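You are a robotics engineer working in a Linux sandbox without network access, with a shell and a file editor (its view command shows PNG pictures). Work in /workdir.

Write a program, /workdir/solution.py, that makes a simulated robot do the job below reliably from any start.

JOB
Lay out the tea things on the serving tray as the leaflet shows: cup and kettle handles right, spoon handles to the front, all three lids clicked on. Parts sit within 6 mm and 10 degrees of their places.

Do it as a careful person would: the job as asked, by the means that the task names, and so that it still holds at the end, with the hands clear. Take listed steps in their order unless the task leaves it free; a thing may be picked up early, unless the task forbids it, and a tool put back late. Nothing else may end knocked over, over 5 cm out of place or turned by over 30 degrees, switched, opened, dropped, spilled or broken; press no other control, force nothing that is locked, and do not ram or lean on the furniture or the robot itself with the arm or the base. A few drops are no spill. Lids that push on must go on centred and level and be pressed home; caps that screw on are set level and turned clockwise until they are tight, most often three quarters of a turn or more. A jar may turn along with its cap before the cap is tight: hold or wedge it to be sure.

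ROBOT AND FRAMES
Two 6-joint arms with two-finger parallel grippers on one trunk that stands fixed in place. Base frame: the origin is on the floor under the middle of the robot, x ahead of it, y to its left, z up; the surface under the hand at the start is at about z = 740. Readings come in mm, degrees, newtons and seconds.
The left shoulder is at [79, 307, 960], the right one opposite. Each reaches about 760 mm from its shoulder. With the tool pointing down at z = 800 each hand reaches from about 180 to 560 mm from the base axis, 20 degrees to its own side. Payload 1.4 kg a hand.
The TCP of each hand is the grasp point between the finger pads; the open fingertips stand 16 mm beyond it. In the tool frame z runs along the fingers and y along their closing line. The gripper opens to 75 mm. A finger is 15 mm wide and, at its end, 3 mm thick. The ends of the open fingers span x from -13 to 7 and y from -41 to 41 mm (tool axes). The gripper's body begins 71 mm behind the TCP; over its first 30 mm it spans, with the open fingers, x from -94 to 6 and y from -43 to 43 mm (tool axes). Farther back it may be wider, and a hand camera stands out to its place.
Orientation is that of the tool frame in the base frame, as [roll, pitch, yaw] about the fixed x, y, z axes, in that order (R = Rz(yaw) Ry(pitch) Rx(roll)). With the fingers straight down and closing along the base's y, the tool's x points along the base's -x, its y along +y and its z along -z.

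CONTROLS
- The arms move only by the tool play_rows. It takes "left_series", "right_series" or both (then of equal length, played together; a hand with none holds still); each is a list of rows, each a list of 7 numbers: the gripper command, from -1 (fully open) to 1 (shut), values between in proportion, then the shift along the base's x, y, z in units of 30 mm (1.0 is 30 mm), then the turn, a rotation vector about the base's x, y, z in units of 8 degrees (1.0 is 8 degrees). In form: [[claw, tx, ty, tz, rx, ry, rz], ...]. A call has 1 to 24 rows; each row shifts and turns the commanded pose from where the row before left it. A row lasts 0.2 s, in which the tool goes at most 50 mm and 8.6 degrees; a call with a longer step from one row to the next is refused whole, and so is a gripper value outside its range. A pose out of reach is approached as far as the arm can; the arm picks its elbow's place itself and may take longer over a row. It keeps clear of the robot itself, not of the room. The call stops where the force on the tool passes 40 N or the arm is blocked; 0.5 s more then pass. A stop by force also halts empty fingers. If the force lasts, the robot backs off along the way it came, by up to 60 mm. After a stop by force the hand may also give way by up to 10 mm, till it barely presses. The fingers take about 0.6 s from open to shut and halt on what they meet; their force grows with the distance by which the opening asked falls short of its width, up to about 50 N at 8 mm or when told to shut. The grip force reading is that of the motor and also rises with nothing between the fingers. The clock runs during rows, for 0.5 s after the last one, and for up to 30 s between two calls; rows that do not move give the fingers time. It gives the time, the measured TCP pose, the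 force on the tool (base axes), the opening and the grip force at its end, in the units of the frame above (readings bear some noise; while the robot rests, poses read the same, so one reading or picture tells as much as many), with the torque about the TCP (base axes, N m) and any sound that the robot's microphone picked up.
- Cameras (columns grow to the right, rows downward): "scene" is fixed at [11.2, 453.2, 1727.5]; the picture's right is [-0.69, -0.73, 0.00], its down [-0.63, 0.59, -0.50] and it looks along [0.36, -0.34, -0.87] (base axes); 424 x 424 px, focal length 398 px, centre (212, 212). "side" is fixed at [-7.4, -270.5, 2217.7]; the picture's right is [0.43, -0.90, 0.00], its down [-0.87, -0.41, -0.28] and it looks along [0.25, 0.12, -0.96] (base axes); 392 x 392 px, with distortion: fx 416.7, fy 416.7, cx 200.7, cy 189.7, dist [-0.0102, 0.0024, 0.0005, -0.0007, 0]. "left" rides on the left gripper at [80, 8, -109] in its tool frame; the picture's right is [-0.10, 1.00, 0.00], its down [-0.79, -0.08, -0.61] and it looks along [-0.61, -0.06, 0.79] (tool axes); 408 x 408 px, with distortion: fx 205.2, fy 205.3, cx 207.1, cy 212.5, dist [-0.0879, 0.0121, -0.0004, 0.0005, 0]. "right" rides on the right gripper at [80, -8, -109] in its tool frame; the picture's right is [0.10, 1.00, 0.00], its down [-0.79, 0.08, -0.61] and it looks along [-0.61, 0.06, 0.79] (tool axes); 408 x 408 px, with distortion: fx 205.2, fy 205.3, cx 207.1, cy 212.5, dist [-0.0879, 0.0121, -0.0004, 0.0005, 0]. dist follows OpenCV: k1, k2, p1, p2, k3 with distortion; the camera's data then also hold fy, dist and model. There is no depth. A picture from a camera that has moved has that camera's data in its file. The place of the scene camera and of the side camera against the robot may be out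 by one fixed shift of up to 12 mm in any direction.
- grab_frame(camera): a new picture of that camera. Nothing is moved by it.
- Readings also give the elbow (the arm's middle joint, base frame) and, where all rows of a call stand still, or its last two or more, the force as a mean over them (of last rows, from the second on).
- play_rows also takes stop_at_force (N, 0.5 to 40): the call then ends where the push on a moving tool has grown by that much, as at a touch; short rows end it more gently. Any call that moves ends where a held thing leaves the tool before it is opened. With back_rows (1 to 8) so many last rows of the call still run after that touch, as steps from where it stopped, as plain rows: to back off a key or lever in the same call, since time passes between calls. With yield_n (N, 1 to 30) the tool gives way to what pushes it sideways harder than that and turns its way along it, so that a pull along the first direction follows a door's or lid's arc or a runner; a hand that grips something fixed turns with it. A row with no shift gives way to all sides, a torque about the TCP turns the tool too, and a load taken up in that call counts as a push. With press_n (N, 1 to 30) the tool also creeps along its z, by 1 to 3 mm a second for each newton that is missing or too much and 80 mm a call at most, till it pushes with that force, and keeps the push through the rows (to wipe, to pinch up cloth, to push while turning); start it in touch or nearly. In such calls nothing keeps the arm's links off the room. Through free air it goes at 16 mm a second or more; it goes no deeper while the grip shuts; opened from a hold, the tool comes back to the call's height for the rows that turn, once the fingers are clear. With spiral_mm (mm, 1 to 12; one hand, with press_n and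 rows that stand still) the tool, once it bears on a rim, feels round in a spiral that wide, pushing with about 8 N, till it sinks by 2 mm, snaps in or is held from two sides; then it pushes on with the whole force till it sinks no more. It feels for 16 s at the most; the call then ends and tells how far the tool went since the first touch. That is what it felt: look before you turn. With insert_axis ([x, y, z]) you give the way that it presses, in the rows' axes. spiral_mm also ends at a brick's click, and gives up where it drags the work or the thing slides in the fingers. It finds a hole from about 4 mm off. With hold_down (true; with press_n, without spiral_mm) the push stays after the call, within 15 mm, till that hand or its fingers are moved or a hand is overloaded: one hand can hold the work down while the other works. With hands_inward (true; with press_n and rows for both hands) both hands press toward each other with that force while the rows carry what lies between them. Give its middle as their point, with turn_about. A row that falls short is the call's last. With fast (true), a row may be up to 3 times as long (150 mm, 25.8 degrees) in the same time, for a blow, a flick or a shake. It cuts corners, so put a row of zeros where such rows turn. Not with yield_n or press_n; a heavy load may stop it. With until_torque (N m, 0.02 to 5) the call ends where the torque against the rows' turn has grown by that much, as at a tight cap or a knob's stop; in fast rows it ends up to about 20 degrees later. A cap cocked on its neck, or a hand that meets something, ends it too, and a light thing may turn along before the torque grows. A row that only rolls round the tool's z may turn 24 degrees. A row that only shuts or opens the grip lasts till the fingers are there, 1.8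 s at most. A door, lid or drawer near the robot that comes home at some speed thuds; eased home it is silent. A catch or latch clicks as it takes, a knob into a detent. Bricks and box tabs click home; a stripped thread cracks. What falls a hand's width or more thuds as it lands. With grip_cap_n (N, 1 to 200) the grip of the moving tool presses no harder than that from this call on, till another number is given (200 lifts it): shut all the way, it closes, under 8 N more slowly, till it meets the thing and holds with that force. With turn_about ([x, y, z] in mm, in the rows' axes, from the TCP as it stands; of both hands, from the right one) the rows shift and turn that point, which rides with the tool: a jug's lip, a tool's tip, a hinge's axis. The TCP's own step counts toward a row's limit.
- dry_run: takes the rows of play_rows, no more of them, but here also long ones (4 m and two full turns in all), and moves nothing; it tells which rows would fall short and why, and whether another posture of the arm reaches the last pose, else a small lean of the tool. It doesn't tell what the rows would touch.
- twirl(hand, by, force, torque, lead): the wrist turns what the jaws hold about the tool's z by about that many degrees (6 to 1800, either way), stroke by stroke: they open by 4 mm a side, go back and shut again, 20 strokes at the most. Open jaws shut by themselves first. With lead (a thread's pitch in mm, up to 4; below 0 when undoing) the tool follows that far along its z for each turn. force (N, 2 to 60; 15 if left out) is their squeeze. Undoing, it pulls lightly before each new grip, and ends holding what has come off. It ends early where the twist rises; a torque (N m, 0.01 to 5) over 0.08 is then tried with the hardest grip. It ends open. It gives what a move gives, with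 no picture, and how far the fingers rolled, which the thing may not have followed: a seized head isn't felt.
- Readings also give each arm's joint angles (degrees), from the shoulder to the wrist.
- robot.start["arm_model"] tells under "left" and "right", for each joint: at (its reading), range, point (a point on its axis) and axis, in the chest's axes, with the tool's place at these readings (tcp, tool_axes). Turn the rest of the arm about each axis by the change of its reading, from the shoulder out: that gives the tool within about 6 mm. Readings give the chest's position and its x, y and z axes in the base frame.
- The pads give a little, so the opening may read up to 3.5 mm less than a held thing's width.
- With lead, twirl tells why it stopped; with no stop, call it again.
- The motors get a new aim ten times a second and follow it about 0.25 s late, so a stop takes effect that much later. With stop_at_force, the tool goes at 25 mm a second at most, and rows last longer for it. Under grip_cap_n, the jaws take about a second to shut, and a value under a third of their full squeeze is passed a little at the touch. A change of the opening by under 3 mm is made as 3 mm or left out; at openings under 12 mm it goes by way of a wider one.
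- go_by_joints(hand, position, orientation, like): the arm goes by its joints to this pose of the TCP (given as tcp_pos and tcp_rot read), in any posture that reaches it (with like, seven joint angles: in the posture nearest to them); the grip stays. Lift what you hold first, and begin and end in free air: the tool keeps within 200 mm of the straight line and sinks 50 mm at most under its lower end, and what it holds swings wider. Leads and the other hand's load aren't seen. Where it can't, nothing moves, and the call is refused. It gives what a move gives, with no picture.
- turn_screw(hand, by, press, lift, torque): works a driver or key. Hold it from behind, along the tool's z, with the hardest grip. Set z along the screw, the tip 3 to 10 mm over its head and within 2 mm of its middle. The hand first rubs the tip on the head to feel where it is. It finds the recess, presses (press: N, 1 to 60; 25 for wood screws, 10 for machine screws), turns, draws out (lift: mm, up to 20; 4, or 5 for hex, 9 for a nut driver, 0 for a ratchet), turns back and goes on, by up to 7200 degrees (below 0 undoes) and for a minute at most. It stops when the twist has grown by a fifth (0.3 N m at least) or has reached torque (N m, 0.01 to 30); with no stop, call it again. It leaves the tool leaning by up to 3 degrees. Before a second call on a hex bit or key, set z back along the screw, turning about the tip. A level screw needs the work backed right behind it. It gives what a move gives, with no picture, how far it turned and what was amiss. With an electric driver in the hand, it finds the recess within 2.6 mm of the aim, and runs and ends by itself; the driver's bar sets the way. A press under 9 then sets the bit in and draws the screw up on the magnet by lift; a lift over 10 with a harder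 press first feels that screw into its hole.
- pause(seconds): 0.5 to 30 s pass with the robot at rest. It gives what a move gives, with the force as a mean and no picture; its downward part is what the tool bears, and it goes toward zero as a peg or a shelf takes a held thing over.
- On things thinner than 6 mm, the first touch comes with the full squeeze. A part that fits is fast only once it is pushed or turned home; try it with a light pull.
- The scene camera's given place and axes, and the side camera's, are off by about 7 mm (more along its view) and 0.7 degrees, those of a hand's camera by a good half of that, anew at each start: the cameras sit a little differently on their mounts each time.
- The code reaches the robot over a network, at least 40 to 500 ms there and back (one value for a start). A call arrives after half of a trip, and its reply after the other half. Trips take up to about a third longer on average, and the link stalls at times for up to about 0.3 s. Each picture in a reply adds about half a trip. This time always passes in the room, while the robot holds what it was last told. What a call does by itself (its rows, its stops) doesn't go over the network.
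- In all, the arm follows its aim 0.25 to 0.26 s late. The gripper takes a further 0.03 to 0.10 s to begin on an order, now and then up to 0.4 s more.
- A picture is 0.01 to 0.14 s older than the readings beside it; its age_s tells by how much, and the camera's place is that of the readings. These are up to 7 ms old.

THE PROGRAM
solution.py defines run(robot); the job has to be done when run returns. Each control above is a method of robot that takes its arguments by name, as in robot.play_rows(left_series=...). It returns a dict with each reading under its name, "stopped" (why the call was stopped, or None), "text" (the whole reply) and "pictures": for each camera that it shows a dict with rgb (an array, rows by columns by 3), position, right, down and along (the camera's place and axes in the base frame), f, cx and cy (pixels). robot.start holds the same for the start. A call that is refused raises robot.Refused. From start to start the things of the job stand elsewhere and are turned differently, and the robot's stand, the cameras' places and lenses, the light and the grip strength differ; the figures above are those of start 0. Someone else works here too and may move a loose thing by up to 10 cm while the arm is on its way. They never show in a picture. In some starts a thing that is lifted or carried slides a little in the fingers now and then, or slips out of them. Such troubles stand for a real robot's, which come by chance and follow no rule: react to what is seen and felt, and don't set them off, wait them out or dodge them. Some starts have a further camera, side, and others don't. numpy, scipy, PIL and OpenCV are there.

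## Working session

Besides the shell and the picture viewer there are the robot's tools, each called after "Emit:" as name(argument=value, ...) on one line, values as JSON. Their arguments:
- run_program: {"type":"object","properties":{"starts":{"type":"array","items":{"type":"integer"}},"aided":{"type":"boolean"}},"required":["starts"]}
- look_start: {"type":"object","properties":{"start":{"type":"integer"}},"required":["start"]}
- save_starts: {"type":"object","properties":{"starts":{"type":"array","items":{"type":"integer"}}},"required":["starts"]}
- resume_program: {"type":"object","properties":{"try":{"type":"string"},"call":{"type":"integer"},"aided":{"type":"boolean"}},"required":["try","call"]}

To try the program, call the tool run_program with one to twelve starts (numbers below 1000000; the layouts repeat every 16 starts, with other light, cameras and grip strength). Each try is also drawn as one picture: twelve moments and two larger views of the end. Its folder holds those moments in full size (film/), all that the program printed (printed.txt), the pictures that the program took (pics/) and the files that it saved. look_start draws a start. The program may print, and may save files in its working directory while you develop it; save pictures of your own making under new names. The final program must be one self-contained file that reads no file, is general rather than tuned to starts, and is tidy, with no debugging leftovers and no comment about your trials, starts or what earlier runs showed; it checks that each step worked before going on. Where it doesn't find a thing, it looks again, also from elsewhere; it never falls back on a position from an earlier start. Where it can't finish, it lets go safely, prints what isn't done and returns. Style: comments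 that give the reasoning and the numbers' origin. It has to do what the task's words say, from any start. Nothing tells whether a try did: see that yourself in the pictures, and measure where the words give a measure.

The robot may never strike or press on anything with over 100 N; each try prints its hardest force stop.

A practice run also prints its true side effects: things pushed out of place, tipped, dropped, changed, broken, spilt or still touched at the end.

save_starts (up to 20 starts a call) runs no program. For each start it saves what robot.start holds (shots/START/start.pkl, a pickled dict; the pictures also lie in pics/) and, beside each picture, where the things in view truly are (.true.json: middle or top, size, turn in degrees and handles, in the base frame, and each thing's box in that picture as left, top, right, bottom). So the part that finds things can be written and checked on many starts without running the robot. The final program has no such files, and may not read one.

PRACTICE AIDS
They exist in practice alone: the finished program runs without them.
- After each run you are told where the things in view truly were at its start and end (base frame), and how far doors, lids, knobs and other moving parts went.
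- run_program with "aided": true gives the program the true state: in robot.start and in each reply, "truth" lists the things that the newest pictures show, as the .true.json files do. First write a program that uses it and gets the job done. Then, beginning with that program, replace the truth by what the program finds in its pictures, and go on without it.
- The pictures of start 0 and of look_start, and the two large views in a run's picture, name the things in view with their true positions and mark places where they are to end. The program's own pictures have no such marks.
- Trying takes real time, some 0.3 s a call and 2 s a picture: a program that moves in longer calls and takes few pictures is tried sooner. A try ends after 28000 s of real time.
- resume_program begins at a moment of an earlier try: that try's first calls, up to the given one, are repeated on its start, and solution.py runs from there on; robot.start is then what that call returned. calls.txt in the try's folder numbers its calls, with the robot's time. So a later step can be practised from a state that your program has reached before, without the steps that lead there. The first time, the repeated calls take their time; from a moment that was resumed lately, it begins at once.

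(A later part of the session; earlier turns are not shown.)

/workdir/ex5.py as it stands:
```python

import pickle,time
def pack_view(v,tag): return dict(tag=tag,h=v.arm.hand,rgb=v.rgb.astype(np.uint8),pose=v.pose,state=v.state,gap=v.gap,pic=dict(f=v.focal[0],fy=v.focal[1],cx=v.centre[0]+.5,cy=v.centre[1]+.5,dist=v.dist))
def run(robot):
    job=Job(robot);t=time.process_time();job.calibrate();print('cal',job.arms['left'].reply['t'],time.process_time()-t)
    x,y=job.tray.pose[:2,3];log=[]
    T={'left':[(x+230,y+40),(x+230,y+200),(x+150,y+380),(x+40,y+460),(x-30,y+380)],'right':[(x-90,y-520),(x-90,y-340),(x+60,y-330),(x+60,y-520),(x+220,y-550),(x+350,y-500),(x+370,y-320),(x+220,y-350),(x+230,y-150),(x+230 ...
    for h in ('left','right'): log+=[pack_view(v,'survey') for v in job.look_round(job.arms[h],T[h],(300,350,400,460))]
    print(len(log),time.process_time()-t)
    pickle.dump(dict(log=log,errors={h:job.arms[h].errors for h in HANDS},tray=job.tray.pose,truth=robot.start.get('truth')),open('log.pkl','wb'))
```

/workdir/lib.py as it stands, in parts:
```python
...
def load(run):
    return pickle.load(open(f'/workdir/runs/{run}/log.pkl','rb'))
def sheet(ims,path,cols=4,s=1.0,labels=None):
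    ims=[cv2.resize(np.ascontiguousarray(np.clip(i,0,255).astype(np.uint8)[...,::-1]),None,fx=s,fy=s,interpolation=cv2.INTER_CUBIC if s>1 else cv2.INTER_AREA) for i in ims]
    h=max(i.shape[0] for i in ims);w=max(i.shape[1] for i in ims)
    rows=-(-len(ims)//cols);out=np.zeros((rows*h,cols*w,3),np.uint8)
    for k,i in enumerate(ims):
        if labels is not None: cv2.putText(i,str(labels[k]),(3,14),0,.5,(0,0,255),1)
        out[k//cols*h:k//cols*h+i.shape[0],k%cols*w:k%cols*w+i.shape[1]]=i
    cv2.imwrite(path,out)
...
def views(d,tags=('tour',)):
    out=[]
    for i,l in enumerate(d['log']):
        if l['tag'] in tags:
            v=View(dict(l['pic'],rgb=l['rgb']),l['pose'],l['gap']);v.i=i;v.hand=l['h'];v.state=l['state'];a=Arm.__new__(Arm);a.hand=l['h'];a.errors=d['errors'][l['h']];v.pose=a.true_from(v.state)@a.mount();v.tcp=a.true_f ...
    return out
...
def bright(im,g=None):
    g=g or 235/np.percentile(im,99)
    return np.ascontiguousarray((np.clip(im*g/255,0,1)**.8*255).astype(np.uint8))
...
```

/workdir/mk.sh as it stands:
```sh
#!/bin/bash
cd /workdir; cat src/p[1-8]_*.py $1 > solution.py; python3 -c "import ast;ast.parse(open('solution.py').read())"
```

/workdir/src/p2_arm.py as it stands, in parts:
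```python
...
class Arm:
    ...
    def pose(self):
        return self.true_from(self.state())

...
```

```bash
cd /workdir && cat lib.py; cat t28.py; cat shots/0/*.true.json 2>/dev/null | head -50; ls shots/0 shots/0/pics
```

```text
import pickle,sys,numpy as np,cv2
def load(run):
    return pickle.load(open(f'/workdir/runs/{run}/log.pkl','rb'))
def sheet(ims,path,cols=4,s=1.0,labels=None):
    ims=[cv2.resize(np.ascontiguousarray(np.clip(i,0,255).astype(np.uint8)[...,::-1]),None,fx=s,fy=s,interpolation=cv2.INTER_CUBIC if s>1 else cv2.INTER_AREA) for i in ims]
    h=max(i.shape[0] for i in ims);w=max(i.shape[1] for i in ims)
    rows=-(-len(ims)//cols);out=np.zeros((rows*h,cols*w,3),np.uint8)
    for k,i in enumerate(ims):
        if labels is not None: cv2.putText(i,str(labels[k]),(3,14),0,.5,(0,0,255),1)
        out[k//cols*h:k//cols*h+i.shape[0],k%cols*w:k%cols*w+i.shape[1]]=i
    cv2.imwrite(path,out)
import glob
for _f in sorted(glob.glob('/workdir/src/p[1-8]_*.py')): exec(compile(open(_f).read(),_f,'exec'))
def views(d,tags=('tour',)):
    out=[]
    for i,l in enumerate(d['log']):
        if l['tag'] in tags:
            v=View(dict(l['pic'],rgb=l['rgb']),l['pose'],l['gap']);v.i=i;v.hand=l['h'];v.state=l['state'];a=Arm.__new__(Arm);a.hand=l['h'];a.errors=d['errors'][l['h']];v.pose=a.true_from(v.state)@a.mount();v.tcp=a.true_from(v.state);v.mask_hand(v.tcp);out.append(v)
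    return out
def virt(v,c,half=60,n=400,up=(0,0,1)):
    """virtual pinhole aimed at c"""
    c=np.asarray(c,float);z=unit(c-v.eye);x=unit(np.cross(z,up));y=np.cross(z,x)
    P=np.eye(4);P[:3,:3]=np.c_[x,y,z];P[:3,3]=v.eye
    f=n/2/half*norm(c-v.eye)
    u,w=np.meshgrid(np.arange(n)-n/2+.5,np.arange(n)-n/2+.5)
    pts=v.eye+(u[...,None]*x+w[...,None]*y)/f*200+z*200
    uv=v.project(pts).astype(np.float32)
    im=cv2.remap(v.rgb,uv,None,cv2.INTER_CUBIC)
    return View(dict(rgb=im,f=f,cx=n/2,cy=n/2),P)
def draw(v,im,pts,col=(255,0,0),closed=False):
    uv=v.project(np.asarray(pts,float));cv2.polylines(im,[np.round(uv*16).astype(np.int32)],closed,col,1,cv2.LINE_AA,4)
def dots(v,im,pts,col=(255,0,0),r=1):
    for p in v.project(np.asarray(pts,float)).reshape(-1,2): cv2.circle(im,tuple(np.round(p*16).astype(int).tolist()),int(r*16),col,-1,cv2.LINE_AA,4)
def best(V,c,n=4,maxd=330):
    c=np.asarray(c,float);o=[]
    for v in V:
        uv=v.project(c);d=norm(c-v.eye)
        if 70<uv[0]<340 and 50<uv[1]<165 and d<maxd and (c-v.eye)@v.pose[:3,2]>0: o.append((d,v))
    return [v for d,v in sorted(o,key=lambda t:t[0])[:n]]
def bright(im,g=None):
    g=g or 235/np.percentile(im,99)
    return np.ascontiguousarray((np.clip(im*g/255,0,1)**.8*255).astype(np.uint8))
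def truth(d,name,key='truth'):
    return [t for t in d[key] if name in t['name']]

def overlay(v,shape,pose,others=(),half=None,n=300,g=1.3):
    c=apply(pose,shape.middle);w=virt(v,c,half or shape.radius*1.1,n);im=bright(w.rgb,g)
    i,p,nn,st=outline(shape,pose,v,list(others));dots(w,im,p,(255,0,0),.7);return im

class Fake:
    """kinematic stand-in for the robot"""
    class Refused(Exception): pass
    def __init__(s,n=0):
        s.start=pickle.load(open(f'/workdir/shots/{n}/start.pkl','rb'));s.r=dict(s.start);s.r['stopped']=None;s.r['t']=0
        s.T={h:Arm(s,h).reading for h in HANDS}
    def _set(s,h,T):
        s.T[h]=T;q=inverse(h,T);s.r[h+'_joint angles']=np.insert(q*SENSE[h]+STRAIGHT,2,0);s.r[h+'_tcp_pos']=T[:3,3];s.r[h+'_tcp_rot']=Rotation.from_matrix(T[:3,:3]).as_euler('xyz',True);return dict(s.r)
    def go_by_joints(s,hand,position,orientation):
        T=shift(*position);T[:3,:3]=Rotation.from_euler('xyz',orientation,True).as_matrix();return s._set(hand,T)
    def play_rows(s,fast=False,**k):
        h='left' if 'left_series' in k else 'right';T=s.T[h].copy()
        for r in k[h+'_series']:
            r=np.array(r);assert norm(r[1:4])*30<=(150 if fast else 50) and norm(r[4:])*8<=(25.8 if fast else 8.6)
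            T[:3,3]+=r[1:4]*30;T[:3,:3]=nudge([0,0,0,*r[4:]*8])[:3,:3]@T[:3,:3];s.r['t']+=.2
        s.r['t']+=.8
        return s._set(h,T)
    def grab_frame(s,camera):
        p=dict(s.start['pictures'][camera]);C=s.T[camera]@mount_of(camera);p.update(position=C[:3,3],right=C[:3,0],down=C[:3,1],along=C[:3,2]);return dict(pictures={camera:p})
from lib import *
import time
t=time.time();job=Job(Fake(0));print('init',time.time()-t);print(len(HAND_POINTS))
def camera_from_tray(v,tray,*a): return inv(stood(318,43,740,-92))@v.pose,np.eye(6)*.1
job.calibrate();print(time.time()-t,job.robot.r['t'])
x,y=job.tray.pose[:2,3]
T={'left':[(x+230,y+40),(x+230,y+200),(x+150,y+380),(x+40,y+460),(x-30,y+380)],'right':[(x-90,y-520),(x-90,y-340),(x+60,y-330),(x+60,y-520),(x+220,y-550),(x+350,y-500),(x+370,y-320),(x+220,y-350),(x+230,y-150),(x+230,y)]}
for h in T:
    for v in job.look_round(job.arms[h],T[h],(300,350,400,460)): print(h,np.round(v.eye),np.round(v.state[0]))
print(time.time()-t,job.robot.r['t'])
shots/0:
pics
start.pkl

shots/0/pics:
000_left.json
000_left.png
000_left.true.json
000_right.json
000_right.png
000_right.true.json
000_scene.json
000_scene.png
000_scene.true.json
000_side.json
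000_side.png
000_side.true.json
```

View /workdir/start0/pics/000_scene.png

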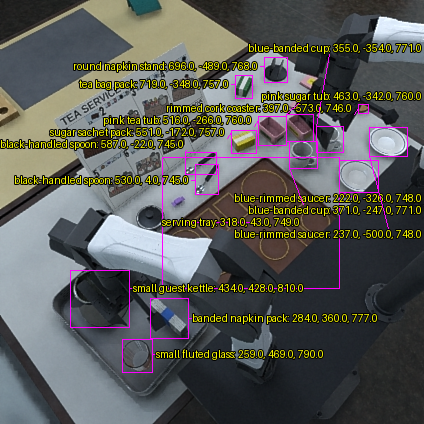

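```bash
cd /workdir && ./mk.sh ex5.py && cat shots/0/pics/000_scene.true.json | head -c 1500
```

```text
{"time_s": 0.0, "things": [{"name": "serving tray", "centre": [318.0, 43.0, 749.0], "size": [440.0, 310.0, 18.0], "yaw": -92.0, "tilt": 0, "foot_top_z": [740.0, 758.0], "box": [162, 157, 339, 288]}, {"name": "small guest kettle", "centre": [434.0, 428.0, 810.0], "size": [175.0, 120.0, 132.0], "yaw": -85.0, "tilt": 0, "foot_top_z": [744.0, 876.0], "handles": [[441.0, 352.0, 820.0]], "box": [70, 270, 129, 327]}, {"name": "small fluted glass", "centre": [259.0, 469.0, 790.0], "size": [60.0, 58.0, 92.0], "yaw": -85.0, "tilt": 0, "foot_top_z": [744.0, 836.0], "box": [122, 339, 152, 372]}, {"name": "banded napkin pack", "centre": [284.0, 360.0, 777.0], "size": [100.0, 21.0, 66.0], "yaw": 5.0, "tilt": 0, "foot_top_z": [744.0, 810.0], "box": [150, 298, 188, 338]}, {"name": "rimmed cork coaster", "centre": [397.0, -573.0, 746.0], "size": [68.0, 68.0, 13.0], "yaw": -120.0, "tilt": 0, "foot_top_z": [740.0, 753.0], "box": [358, 104, 368, 113]}, {"name": "round napkin stand", "centre": [696.0, -489.0, 768.0], "size": [84.0, 84.0, 56.0], "yaw": -65.0, "tilt": 0, "foot_top_z": [740.0, 796.0], "box": [264, 57, 287, 82]}, {"name": "blue-rimmed saucer", "centre": [222.0, -326.0, 748.0], "size": [113.0, 116.0, 16.0], "yaw": -87.0, "tilt": 0, "foot_top_z": [740.0, 756.0], "box": [339, 160, 378, 192]}, {"name": "blue-banded cup", "centre": [371.0, -247.0, 771.0], "size": [87.0, 60.0, 62.0], "yaw": -170.0, "tilt": 0, "foot_top_z": [740.0, 802.0], "box": [289, 141, 317, 168]}, {"name": "black-handl
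```

Emit:
run_program(starts=[0,7], aided=true)

```text
start 0: the program ran to its end; ended at 148 s after 85 calls; force stops 0; side effects: none; picture: runs/010_start0/film.png
truly, at the start (base frame, mm): serving tray middle [318.0, 43.0, 749.0], turned -92.0 degrees; small guest kettle middle [434.0, 428.0, 810.0], turned -85.0 degrees; small fluted glass middle [259.0, 469.0, 790.0], turned -85.0 degrees; banded napkin pack middle [284.0, 360.0, 777.0], turned 5.0 degrees; rimmed cork coaster middle [397.0, -573.0, 746.0], turned -120.0 degrees; round napkin stand middle [696.0, -489.0, 768.0], turned -65.0 degrees; blue-rimmed saucer middle [222.0, -326.0, 748.0], turned -87.0 degrees; blue-banded cup middle [371.0, -247.0, 771.0], turned -170.0 degrees; black-handled spoon middle [530.0, 4.0, 745.0], turned 16.0 degrees; blue-rimmed saucer middle [237.0, -500.0, 748.0], turned -70.0 degrees; blue-banded cup middle [355.0, -354.0, 771.0], turned -172.0 degrees; black-handled spoon middle [587.0, -22.0, 745.0], turned -3.0 degrees; pink tea tub middle [516.0, -266.0, 760.0], turned -93.0 degrees; tea bag pack middle [719.0, -348.0, 757.0], turned 26.0 degrees; pink sugar tub middle [463.0, -342.0, 760.0], turned -100.0 degrees; sugar sachet pack middle [551.0, -172.0, 757.0], turned 165.0 degrees
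truly, at the end (base frame, mm): serving tray middle [318.0, 43.0, 749.0], turned -92.0 degrees; small guest kettle middle [434.0, 428.0, 810.0], turned -85.0 degrees; small fluted glass middle [259.0, 469.0, 790.0], turned -85.0 degrees; banded napkin pack middle [284.0, 360.0, 777.0], turned 5.0 degrees; rimmed cork coaster middle [397.0, -573.0, 746.0], turned -120.0 degrees; round napkin stand middle [696.0, -489.0, 768.0], turned -65.0 degrees; blue-rimmed saucer middle [222.0, -326.0, 748.0], turned -87.0 degrees; blue-banded cup middle [371.0, -247.0, 771.0], turned -170.0 degrees; black-handled spoon middle [530.0, 4.0, 745.0], turned 16.0 degrees; blue-rimmed saucer middle [237.0, -500.0, 748.0], turned -70.0 degrees; blue-banded cup middle [355.0, -354.0, 771.0], turned -172.0 degrees; black-handled spoon middle [587.0, -22.0, 745.0], turned -3.0 degrees; pink tea tub middle [516.0, -266.0, 760.0], turned -93.0 degrees; tea bag pack middle [719.0, -348.0, 757.0], turned 26.0 degrees; pink sugar tub middle [463.0, -342.0, 760.0], turned -100.0 degrees; sugar sachet pack middle [551.0, -172.0, 757.0], turned 165.0 degrees
cal 105.9 9.667138355999999
15 10.742002216

start 7: the program ran to its end; ended at 147 s after 83 calls; force stops 0; side effects: none; picture: runs/010_start7/film.png
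truly, at the start (base frame, mm): serving tray middle [359.0, 32.0, 749.0], turned -91.0 degrees; small guest kettle middle [465.0, 423.0, 810.0], turned -93.0 degrees; small fluted glass middle [298.0, 489.0, 790.0], turned -93.0 degrees; banded napkin pack middle [307.0, 378.0, 777.0], turned -3.0 degrees; rimmed cork coaster middle [407.0, -479.0, 746.0], turned -89.0 degrees; round napkin stand middle [746.0, -439.0, 768.0], turned 134.0 degrees; blue-rimmed saucer middle [266.0, -296.0, 748.0], turned -79.0 degrees; blue-banded cup middle [401.0, -243.0, 771.0], turned 179.0 degrees; black-handled spoon middle [564.0, -33.0, 745.0], turned -22.0 degrees; blue-rimmed saucer middle [287.0, -493.0, 748.0], turned 88.0 degrees; blue-banded cup middle [405.0, -369.0, 771.0], turned 174.0 degrees; black-handled spoon middle [639.0, -25.0, 745.0], turned 4.0 degrees; pink tea tub middle [532.0, -277.0, 760.0], turned -95.0 degrees; tea bag pack middle [693.0, -184.0, 757.0], turned -91.0 degrees; pink sugar tub middle [810.0, -211.0, 760.0], turned -76.0 degrees; sugar sachet pack middle [581.0, -157.0, 757.0], turned -13.0 degrees
truly, at the end (base frame, mm): serving tray middle [359.0, 32.0, 749.0], turned -91.0 degrees; small guest kettle middle [465.0, 423.0, 810.0], turned -93.0 degrees; small fluted glass middle [298.0, 489.0, 790.0], turned -93.0 degrees; banded napkin pack middle [307.0, 378.0, 777.0], turned -3.0 degrees; rimmed cork coaster middle [407.0, -479.0, 746.0], turned -89.0 degrees; round napkin stand middle [746.0, -439.0, 768.0], turned 134.0 degrees; blue-rimmed saucer middle [266.0, -296.0, 748.0], turned -79.0 degrees; blue-banded cup middle [401.0, -243.0, 771.0], turned 179.0 degrees; black-handled spoon middle [564.0, -33.0, 745.0], turned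 -22.0 degrees; blue-rimmed saucer middle [287.0, -493.0, 748.0], turned 88.0 degrees; blue-banded cup middle [405.0, -369.0, 771.0], turned 174.0 degrees; black-handled spoon middle [639.0, -25.0, 745.0], turned 4.0 degrees; pink tea tub middle [532.0, -277.0, 760.0], turned -95.0 degrees; tea bag pack middle [693.0, -184.0, 757.0], turned -91.0 degrees; pink sugar tub middle [810.0, -211.0, 760.0], turned -76.0 degrees; sugar sachet pack middle [581.0, -157.0, 757.0], turned -13.0 degrees
cal 103.4 9.217355152
15 10.268111595
```

Emit:
run_program(starts=[1,2,3,4,5,6,8], aided=true)

```text
start 1: the program ran to its end; ended at 169 s after 85 calls; force stops 0; side effects: none; picture: runs/011_start1/film.png
truly, at the start (base frame, mm): serving tray middle [314.0, 40.0, 749.0], turned -94.0 degrees; small guest kettle middle [431.0, 469.0, 810.0], turned -85.0 degrees; small fluted glass middle [256.0, 509.0, 790.0], turned -85.0 degrees; banded napkin pack middle [282.0, 401.0, 777.0], turned 5.0 degrees; rimmed cork coaster middle [372.0, -513.0, 746.0], turned -16.0 degrees; round napkin stand middle [743.0, -384.0, 768.0], turned 135.0 degrees; blue-rimmed saucer middle [213.0, -304.0, 748.0], turned -82.0 degrees; blue-banded cup middle [356.0, -265.0, 771.0], turned -160.0 degrees; black-handled spoon middle [530.0, -42.0, 745.0], turned 6.0 degrees; blue-rimmed saucer middle [208.0, -453.0, 748.0], turned -85.0 degrees; blue-banded cup middle [370.0, -371.0, 771.0], turned 170.0 degrees; black-handled spoon middle [587.0, -33.0, 745.0], turned -3.0 degrees; pink tea tub middle [611.0, -286.0, 760.0], turned 111.0 degrees; tea bag pack middle [615.0, -168.0, 757.0], turned -132.0 degrees; pink sugar tub middle [478.0, -295.0, 760.0], turned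 -91.0 degrees; sugar sachet pack middle [745.0, -191.0, 757.0], turned 84.0 degrees
truly, at the end (base frame, mm): serving tray middle [314.0, 40.0, 749.0], turned -94.0 degrees; small guest kettle middle [431.0, 469.0, 810.0], turned -85.0 degrees; small fluted glass middle [256.0, 509.0, 790.0], turned -85.0 degrees; banded napkin pack middle [282.0, 401.0, 777.0], turned 5.0 degrees; rimmed cork coaster middle [372.0, -513.0, 746.0], turned -16.0 degrees; round napkin stand middle [743.0, -384.0, 768.0], turned 135.0 degrees; blue-rimmed saucer middle [213.0, -304.0, 748.0], turned -82.0 degrees; blue-banded cup middle [356.0, -265.0, 771.0], turned -160.0 degrees; black-handled spoon middle [530.0, -42.0, 745.0], turned 6.0 degrees; blue-rimmed saucer middle [208.0, -453.0, 748.0], turned -85.0 degrees; blue-banded cup middle [370.0, -371.0, 771.0], turned 170.0 degrees; black-handled spoon middle [587.0, -33.0, 745.0], turned -3.0 degrees; pink tea tub middle [611.0, -286.0, 760.0], turned 111.0 degrees; tea bag pack middle [615.0, -168.0, 757.0], turned -132.0 degrees; pink sugar tub middle [478.0, -295.0, 760.0], turned -91.0 degrees; sugar sachet pack middle [745.0, -191.0, 757.0], turned 84.0 degrees
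cal 122.0 12.740913459000001
15 13.850423947000001

start 2: the program ran to its end; ended at 201 s after 84 calls; force stops 0; side effects: none; picture: runs/011_start2/film.png
truly, at the start (base frame, mm): serving tray middle [375.0, 58.0, 749.0], turned -93.0 degrees; small guest kettle middle [474.0, 465.0, 810.0], turned -95.0 degrees; small fluted glass middle [310.0, 538.0, 790.0], turned -95.0 degrees; banded napkin pack middle [315.0, 427.0, 777.0], turned -5.0 degrees; rimmed cork coaster middle [398.0, -533.0, 746.0], turned -71.0 degrees; round napkin stand middle [731.0, -436.0, 768.0], turned -34.0 degrees; blue-rimmed saucer middle [276.0, -279.0, 748.0], turned -86.0 degrees; blue-banded cup middle [411.0, -236.0, 771.0], turned -179.0 degrees; black-handled spoon middle [582.0, -46.0, 745.0], turned -10.0 degrees; blue-rimmed saucer middle [264.0, -461.0, 748.0], turned 87.0 degrees; blue-banded cup middle [427.0, -394.0, 771.0], turned 63.0 degrees; black-handled spoon middle [644.0, 2.0, 745.0], turned -5.0 degrees; pink tea tub middle [581.0, -260.0, 760.0], turned -88.0 degrees; tea bag pack middle [605.0, -163.0, 757.0], turned -34.0 degrees; pink sugar tub middle [535.0, -342.0, 760.0], turned -83.0 degrees; sugar sachet pack middle [758.0, -295.0, 757.0], turned -71.0 degrees
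truly, at the end (base frame, mm): serving tray middle [375.0, 58.0, 749.0], turned -93.0 degrees; small guest kettle middle [474.0, 465.0, 810.0], turned -95.0 degrees; small fluted glass middle [310.0, 538.0, 790.0], turned -95.0 degrees; banded napkin pack middle [315.0, 427.0, 777.0], turned -5.0 degrees; rimmed cork coaster middle [398.0, -533.0, 746.0], turned -71.0 degrees; round napkin stand middle [731.0, -436.0, 768.0], turned -34.0 degrees; blue-rimmed saucer middle [276.0, -279.0, 748.0], turned -86.0 degrees; blue-banded cup middle [411.0, -236.0, 771.0], turned -179.0 degrees; black-handled spoon middle [582.0, -46.0, 745.0], turned -10.0 degrees; blue-rimmed saucer middle [264.0, -461.0, 748.0], turned 87.0 degrees; blue-banded cup middle [427.0, -394.0, 771.0], turned 63.0 degrees; black-handled spoon middle [644.0, 2.0, 745.0], turned -5.0 degrees; pink tea tub middle [581.0, -260.0, 760.0], turned -88.0 degrees; tea bag pack middle [605.0, -163.0, 757.0], turned -34.0 degrees; pink sugar tub middle [535.0, -342.0, 760.0], turned -83.0 degrees; sugar sachet pack middle [758.0, -295.0, 757.0], turned -71.0 degrees
cal 140.8 12.684354047
15 13.796696973

start 3: the program ran to its end; ended at 186 s after 85 calls; force stops 0; side effects: none; picture: runs/011_start3/film.png
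truly, at the start (base frame, mm): serving tray middle [302.0, 45.0, 749.0], turned -90.0 degrees; small guest kettle middle [458.0, 501.0, 810.0], turned -81.0 degrees; small fluted glass middle [281.0, 530.0, 790.0], turned -81.0 degrees; banded napkin pack middle [314.0, 423.0, 777.0], turned 9.0 degrees; rimmed cork coaster middle [377.0, -518.0, 746.0], turned 113.0 degrees; round napkin stand middle [635.0, -523.0, 768.0], turned -14.0 degrees; blue-rimmed saucer middle [209.0, -308.0, 748.0], turned -85.0 degrees; blue-banded cup middle [354.0, -266.0, 771.0], turned -150.0 degrees; black-handled spoon middle [518.0, 47.0, 745.0], turned 1.0 degrees; blue-rimmed saucer middle [200.0, -512.0, 748.0], turned -178.0 degrees; blue-banded cup middle [367.0, -404.0, 771.0], turned 175.0 degrees; black-handled spoon middle [566.0, 29.0, 745.0], turned 0.0 degrees; pink tea tub middle [480.0, -283.0, 760.0], turned -92.0 degrees; tea bag pack middle [778.0, -351.0, 757.0], turned 6.0 degrees; pink sugar tub middle [555.0, -168.0, 760.0], turned 6.0 degrees; sugar sachet pack middle [715.0, -249.0, 757.0], turned 158.0 degrees
truly, at the end (base frame, mm): serving tray middle [302.0, 45.0, 749.0], turned -90.0 degrees; small guest kettle middle [458.0, 501.0, 810.0], turned -81.0 degrees; small fluted glass middle [281.0, 530.0, 790.0], turned -81.0 degrees; banded napkin pack middle [314.0, 423.0, 777.0], turned 9.0 degrees; rimmed cork coaster middle [377.0, -518.0, 746.0], turned 113.0 degrees; round napkin stand middle [635.0, -523.0, 768.0], turned -14.0 degrees; blue-rimmed saucer middle [209.0, -308.0, 748.0], turned -85.0 degrees; blue-banded cup middle [354.0, -266.0, 771.0], turned -150.0 degrees; black-handled spoon middle [518.0, 47.0, 745.0], turned 1.0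 degrees; blue-rimmed saucer middle [200.0, -512.0, 748.0], turned -178.0 degrees; blue-banded cup middle [367.0, -404.0, 771.0], turned 175.0 degrees; black-handled spoon middle [566.0, 29.0, 745.0], turned 0.0 degrees; pink tea tub middle [480.0, -283.0, 760.0], turned -92.0 degrees; tea bag pack middle [778.0, -351.0, 757.0], turned 6.0 degrees; pink sugar tub middle [555.0, -168.0, 760.0], turned 6.0 degrees; sugar sachet pack middle [715.0, -249.0, 757.0], turned 158.0 degrees
cal 132.3 12.457550489
15 13.484498916

start 4: the program ran to its end; ended at 163 s after 84 calls; force stops 0; side effects: none; picture: runs/011_start4/film.png
truly, at the start (base frame, mm): serving tray middle [332.0, 54.0, 749.0], turned -91.0 degrees; small guest kettle middle [496.0, 500.0, 810.0], turned -69.0 degrees; small fluted glass middle [317.0, 493.0, 790.0], turned -69.0 degrees; banded napkin pack middle [370.0, 395.0, 777.0], turned 21.0 degrees; rimmed cork coaster middle [290.0, -576.0, 746.0], turned -131.0 degrees; round napkin stand middle [618.0, -517.0, 768.0], turned -176.0 degrees; blue-rimmed saucer middle [196.0, -305.0, 748.0], turned -90.0 degrees; blue-banded cup middle [359.0, -252.0, 771.0], turned -154.0 degrees; black-handled spoon middle [532.0, -46.0, 745.0], turned 0.0 degrees; blue-rimmed saucer middle [204.0, -450.0, 748.0], turned -84.0 degrees; blue-banded cup middle [370.0, -365.0, 771.0], turned 176.0 degrees; black-handled spoon middle [580.0, -40.0, 745.0], turned -5.0 degrees; pink tea tub middle [567.0, -216.0, 760.0], turned -86.0 degrees; tea bag pack middle [633.0, -383.0, 757.0], turned 61.0 degrees; pink sugar tub middle [533.0, -307.0, 760.0], turned 69.0 degrees; sugar sachet pack middle [676.0, -277.0, 757.0], turned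 61.0 degrees
truly, at the end (base frame, mm): serving tray middle [332.0, 54.0, 749.0], turned -91.0 degrees; small guest kettle middle [496.0, 500.0, 810.0], turned -69.0 degrees; small fluted glass middle [317.0, 493.0, 790.0], turned -69.0 degrees; banded napkin pack middle [370.0, 395.0, 777.0], turned 21.0 degrees; rimmed cork coaster middle [290.0, -576.0, 746.0], turned -131.0 degrees; round napkin stand middle [618.0, -517.0, 768.0], turned -176.0 degrees; blue-rimmed saucer middle [196.0, -305.0, 748.0], turned -90.0 degrees; blue-banded cup middle [359.0, -252.0, 771.0], turned -154.0 degrees; black-handled spoon middle [532.0, -46.0, 745.0], turned 0.0 degrees; blue-rimmed saucer middle [204.0, -450.0, 748.0], turned -84.0 degrees; blue-banded cup middle [370.0, -365.0, 771.0], turned 176.0 degrees; black-handled spoon middle [580.0, -40.0, 745.0], turned -5.0 degrees; pink tea tub middle [567.0, -216.0, 760.0], turned -86.0 degrees; tea bag pack middle [633.0, -383.0, 757.0], turned 61.0 degrees; pink sugar tub middle [533.0, -307.0, 760.0], turned 69.0 degrees; sugar sachet pack middle [676.0, -277.0, 757.0], turned 61.0 degrees
cal 117.1 12.795761266
15 13.863841837

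start 5: the program ran to its end; ended at 154 s after 85 calls; force stops 0; side effects: none; picture: runs/011_start5/film.png
truly, at the start (base frame, mm): serving tray middle [318.0, 32.0, 749.0], turned -91.0 degrees; small guest kettle middle [521.0, 465.0, 810.0], turned -96.0 degrees; small fluted glass middle [358.0, 540.0, 790.0], turned -96.0 degrees; banded napkin pack middle [361.0, 429.0, 777.0], turned -6.0 degrees; rimmed cork coaster middle [379.0, -521.0, 746.0], turned 129.0 degrees; round napkin stand middle [641.0, -540.0, 768.0], turned -137.0 degrees; blue-rimmed saucer middle [219.0, -276.0, 748.0], turned -93.0 degrees; blue-banded cup middle [359.0, -260.0, 771.0], turned -131.0 degrees; black-handled spoon middle [528.0, -81.0, 745.0], turned 2.0 degrees; blue-rimmed saucer middle [233.0, -534.0, 748.0], turned 11.0 degrees; blue-banded cup middle [313.0, -400.0, 771.0], turned -171.0 degrees; black-handled spoon middle [590.0, -70.0, 745.0], turned -3.0 degrees; pink tea tub middle [532.0, -252.0, 760.0], turned -96.0 degrees; tea bag pack middle [630.0, -228.0, 757.0], turned 74.0 degrees; pink sugar tub middle [536.0, -337.0, 760.0], turned -77.0 degrees; sugar sachet pack middle [677.0, -314.0, 757.0], turned 156.0 degrees
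truly, at the end (base frame, mm): serving tray middle [318.0, 32.0, 749.0], turned -91.0 degrees; small guest kettle middle [521.0, 465.0, 810.0], turned -96.0 degrees; small fluted glass middle [358.0, 540.0, 790.0], turned -96.0 degrees; banded napkin pack middle [361.0, 429.0, 777.0], turned -6.0 degrees; rimmed cork coaster middle [379.0, -521.0, 746.0], turned 129.0 degrees; round napkin stand middle [641.0, -540.0, 768.0], turned -137.0 degrees; blue-rimmed saucer middle [219.0, -276.0, 748.0], turned -93.0 degrees; blue-banded cup middle [359.0, -260.0, 771.0], turned -131.0 degrees; black-handled spoon middle [528.0, -81.0, 745.0], turned 2.0 degrees; blue-rimmed saucer middle [233.0, -534.0, 748.0], turned 11.0 degrees; blue-banded cup middle [313.0, -400.0, 771.0], turned -171.0 degrees; black-handled spoon middle [590.0, -70.0, 745.0], turned -3.0 degrees; pink tea tub middle [532.0, -252.0, 760.0], turned -96.0 degrees; tea bag pack middle [630.0, -228.0, 757.0], turned 74.0 degrees; pink sugar tub middle [536.0, -337.0, 760.0], turned -77.0 degrees; sugar sachet pack middle [677.0, -314.0, 757.0], turned 156.0 degrees
cal 112.5 12.527560537000001
15 13.654420525

start 6: the program ran to its end; ended at 179 s after 83 calls; force stops 0; side effects: none; picture: runs/011_start6/film.png
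truly, at the start (base frame, mm): serving tray middle [389.0, 66.0, 749.0], turned -90.0 degrees; small guest kettle middle [460.0, 452.0, 810.0], turned -91.0 degrees; small fluted glass middle [291.0, 513.0, 790.0], turned -91.0 degrees; banded napkin pack middle [304.0, 403.0, 777.0], turned -1.0 degrees; rimmed cork coaster middle [414.0, -524.0, 746.0], turned 156.0 degrees; round napkin stand middle [666.0, -486.0, 768.0], turned 42.0 degrees; blue-rimmed saucer middle [255.0, -272.0, 748.0], turned -99.0 degrees; blue-banded cup middle [412.0, -263.0, 771.0], turned -153.0 degrees; black-handled spoon middle [587.0, -39.0, 745.0], turned 7.0 degrees; blue-rimmed saucer middle [263.0, -487.0, 748.0], turned -105.0 degrees; blue-banded cup middle [418.0, -361.0, 771.0], turned -173.0 degrees; black-handled spoon middle [634.0, -46.0, 745.0], turned 0.0 degrees; pink tea tub middle [560.0, -233.0, 760.0], turned -92.0 degrees; tea bag pack middle [662.0, -203.0, 757.0], turned 43.0 degrees; pink sugar tub middle [577.0, -321.0, 760.0], turned -62.0 degrees; sugar sachet pack middle [711.0, -290.0, 757.0], turned -123.0 degrees
truly, at the end (base frame, mm): serving tray middle [389.0, 66.0, 749.0], turned -90.0 degrees; small guest kettle middle [460.0, 452.0, 810.0], turned -91.0 degrees; small fluted glass middle [291.0, 513.0, 790.0], turned -91.0 degrees; banded napkin pack middle [304.0, 403.0, 777.0], turned -1.0 degrees; rimmed cork coaster middle [414.0, -524.0, 746.0], turned 156.0 degrees; round napkin stand middle [666.0, -486.0, 768.0], turned 42.0 degrees; blue-rimmed saucer middle [255.0, -272.0, 748.0], turned -99.0 degrees; blue-banded cup middle [412.0, -263.0, 771.0], turned -153.0 degrees; black-handled spoon middle [587.0, -39.0, 745.0],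 turned 7.0 degrees; blue-rimmed saucer middle [263.0, -487.0, 748.0], turned -105.0 degrees; blue-banded cup middle [418.0, -361.0, 771.0], turned -173.0 degrees; black-handled spoon middle [634.0, -46.0, 745.0], turned 0.0 degrees; pink tea tub middle [560.0, -233.0, 760.0], turned -92.0 degrees; tea bag pack middle [662.0, -203.0, 757.0], turned 43.0 degrees; pink sugar tub middle [577.0, -321.0, 760.0], turned -62.0 degrees; sugar sachet pack middle [711.0, -290.0, 757.0], turned -123.0 degrees
cal 126.7 12.436926577000001
15 13.535410317

start 8: the program ran to its end; ended at 176 s after 85 calls; force stops 0; side effects: none; picture: runs/011_start8/film.png
truly, at the start (base frame, mm): serving tray middle [334.0, -10.0, 749.0], turned -91.0 degrees; small guest kettle middle [421.0, 396.0, 810.0], turned -85.0 degrees; small fluted glass middle [247.0, 440.0, 790.0], turned -85.0 degrees; banded napkin pack middle [271.0, 331.0, 777.0], turned 5.0 degrees; rimmed cork coaster middle [367.0, -568.0, 746.0], turned 38.0 degrees; round napkin stand middle [730.0, -564.0, 768.0], turned 22.0 degrees; blue-rimmed saucer middle [203.0, -326.0, 748.0], turned -85.0 degrees; blue-banded cup middle [354.0, -316.0, 771.0], turned -150.0 degrees; black-handled spoon middle [542.0, -91.0, 745.0], turned 3.0 degrees; blue-rimmed saucer middle [225.0, -499.0, 748.0], turned -99.0 degrees; blue-banded cup middle [361.0, -417.0, 771.0], turned 157.0 degrees; black-handled spoon middle [591.0, -118.0, 745.0], turned 0.0 degrees; pink tea tub middle [595.0, -423.0, 760.0], turned 175.0 degrees; tea bag pack middle [679.0, -344.0, 757.0], turned -97.0 degrees; pink sugar tub middle [493.0, -351.0, 760.0], turned 41.0 degrees; sugar sachet pack middle [559.0, -249.0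, 757.0], turned -115.0 degrees
truly, at the end (base frame, mm): serving tray middle [334.0, -10.0, 749.0], turned -91.0 degrees; small guest kettle middle [421.0, 396.0, 810.0], turned -85.0 degrees; small fluted glass middle [247.0, 440.0, 790.0], turned -85.0 degrees; banded napkin pack middle [271.0, 331.0, 777.0], turned 5.0 degrees; rimmed cork coaster middle [367.0, -568.0, 746.0], turned 38.0 degrees; round napkin stand middle [730.0, -564.0, 768.0], turned 22.0 degrees; blue-rimmed saucer middle [203.0, -326.0, 748.0], turned -85.0 degrees; blue-banded cup middle [354.0, -316.0, 771.0], turned -150.0 degrees; black-handled spoon middle [542.0, -91.0, 745.0], turned 3.0 degrees; blue-rimmed saucer middle [225.0, -499.0, 748.0], turned -99.0 degrees; blue-banded cup middle [361.0, -417.0, 771.0], turned 157.0 degrees; black-handled spoon middle [591.0, -118.0, 745.0], turned 0.0 degrees; pink tea tub middle [595.0, -423.0, 760.0], turned 175.0 degrees; tea bag pack middle [679.0, -344.0, 757.0], turned -97.0 degrees; pink sugar tub middle [493.0, -351.0, 760.0], turned 41.0 degrees; sugar sachet pack middle [559.0, -249.0, 757.0], turned -115.0 degrees
cal 124.0 12.656447894
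15 13.720331322
```

```bash
cd /workdir && cat > t30.py <<'E'
from lib import *
d=load(sys.argv[1]);V=views(d,('survey',))
sheet([bright(v.rgb) for v in V],'v/a.png',5,0.75,list(range(len(V))))
for v in V: print(v.i,v.hand,np.round(v.eye),np.round(v.pose[:3,2],2))
E
OMP_NUM_THREADS=1 python3 t30.py 010_start7
```

```text
0 left [ 548.  193. 1064.] [-0.06 -0.63 -0.77]
1 left [ 497.  346. 1107.] [ 0.15 -0.61 -0.78]
2 left [ 511.  499. 1029.] [-0.05 -0.61 -0.79]
3 left [ 369.  586. 1075.] [ 0.16 -0.59 -0.79]
4 left [ 300.  504. 1075.] [ 0.16 -0.6  -0.79]
5 right [ 197. -424. 1073.] [ 0.51 -0.34 -0.79]
6 right [ 173. -291. 1074.] [ 0.62 -0.04 -0.79]
7 right [ 338. -286. 1024.] [ 0.61 -0.05 -0.79]
8 right [ 348. -449. 1024.] [ 0.55 -0.27 -0.79]
9 right [ 452. -543. 1062.] [ 0.51  0.37 -0.78]
10 right [ 463. -425. 1119.] [ 0.65  0.26 -0.71]
11 right [ 484. -334. 1118.] [ 0.52  0.46 -0.72]
12 right [ 470. -386. 1059.] [ 0.34  0.52 -0.78]
13 right [ 548. -241. 1062.] [-0.07  0.63 -0.78]
14 right [ 511. -213. 1117.] [-0.13  0.69 -0.71]
```

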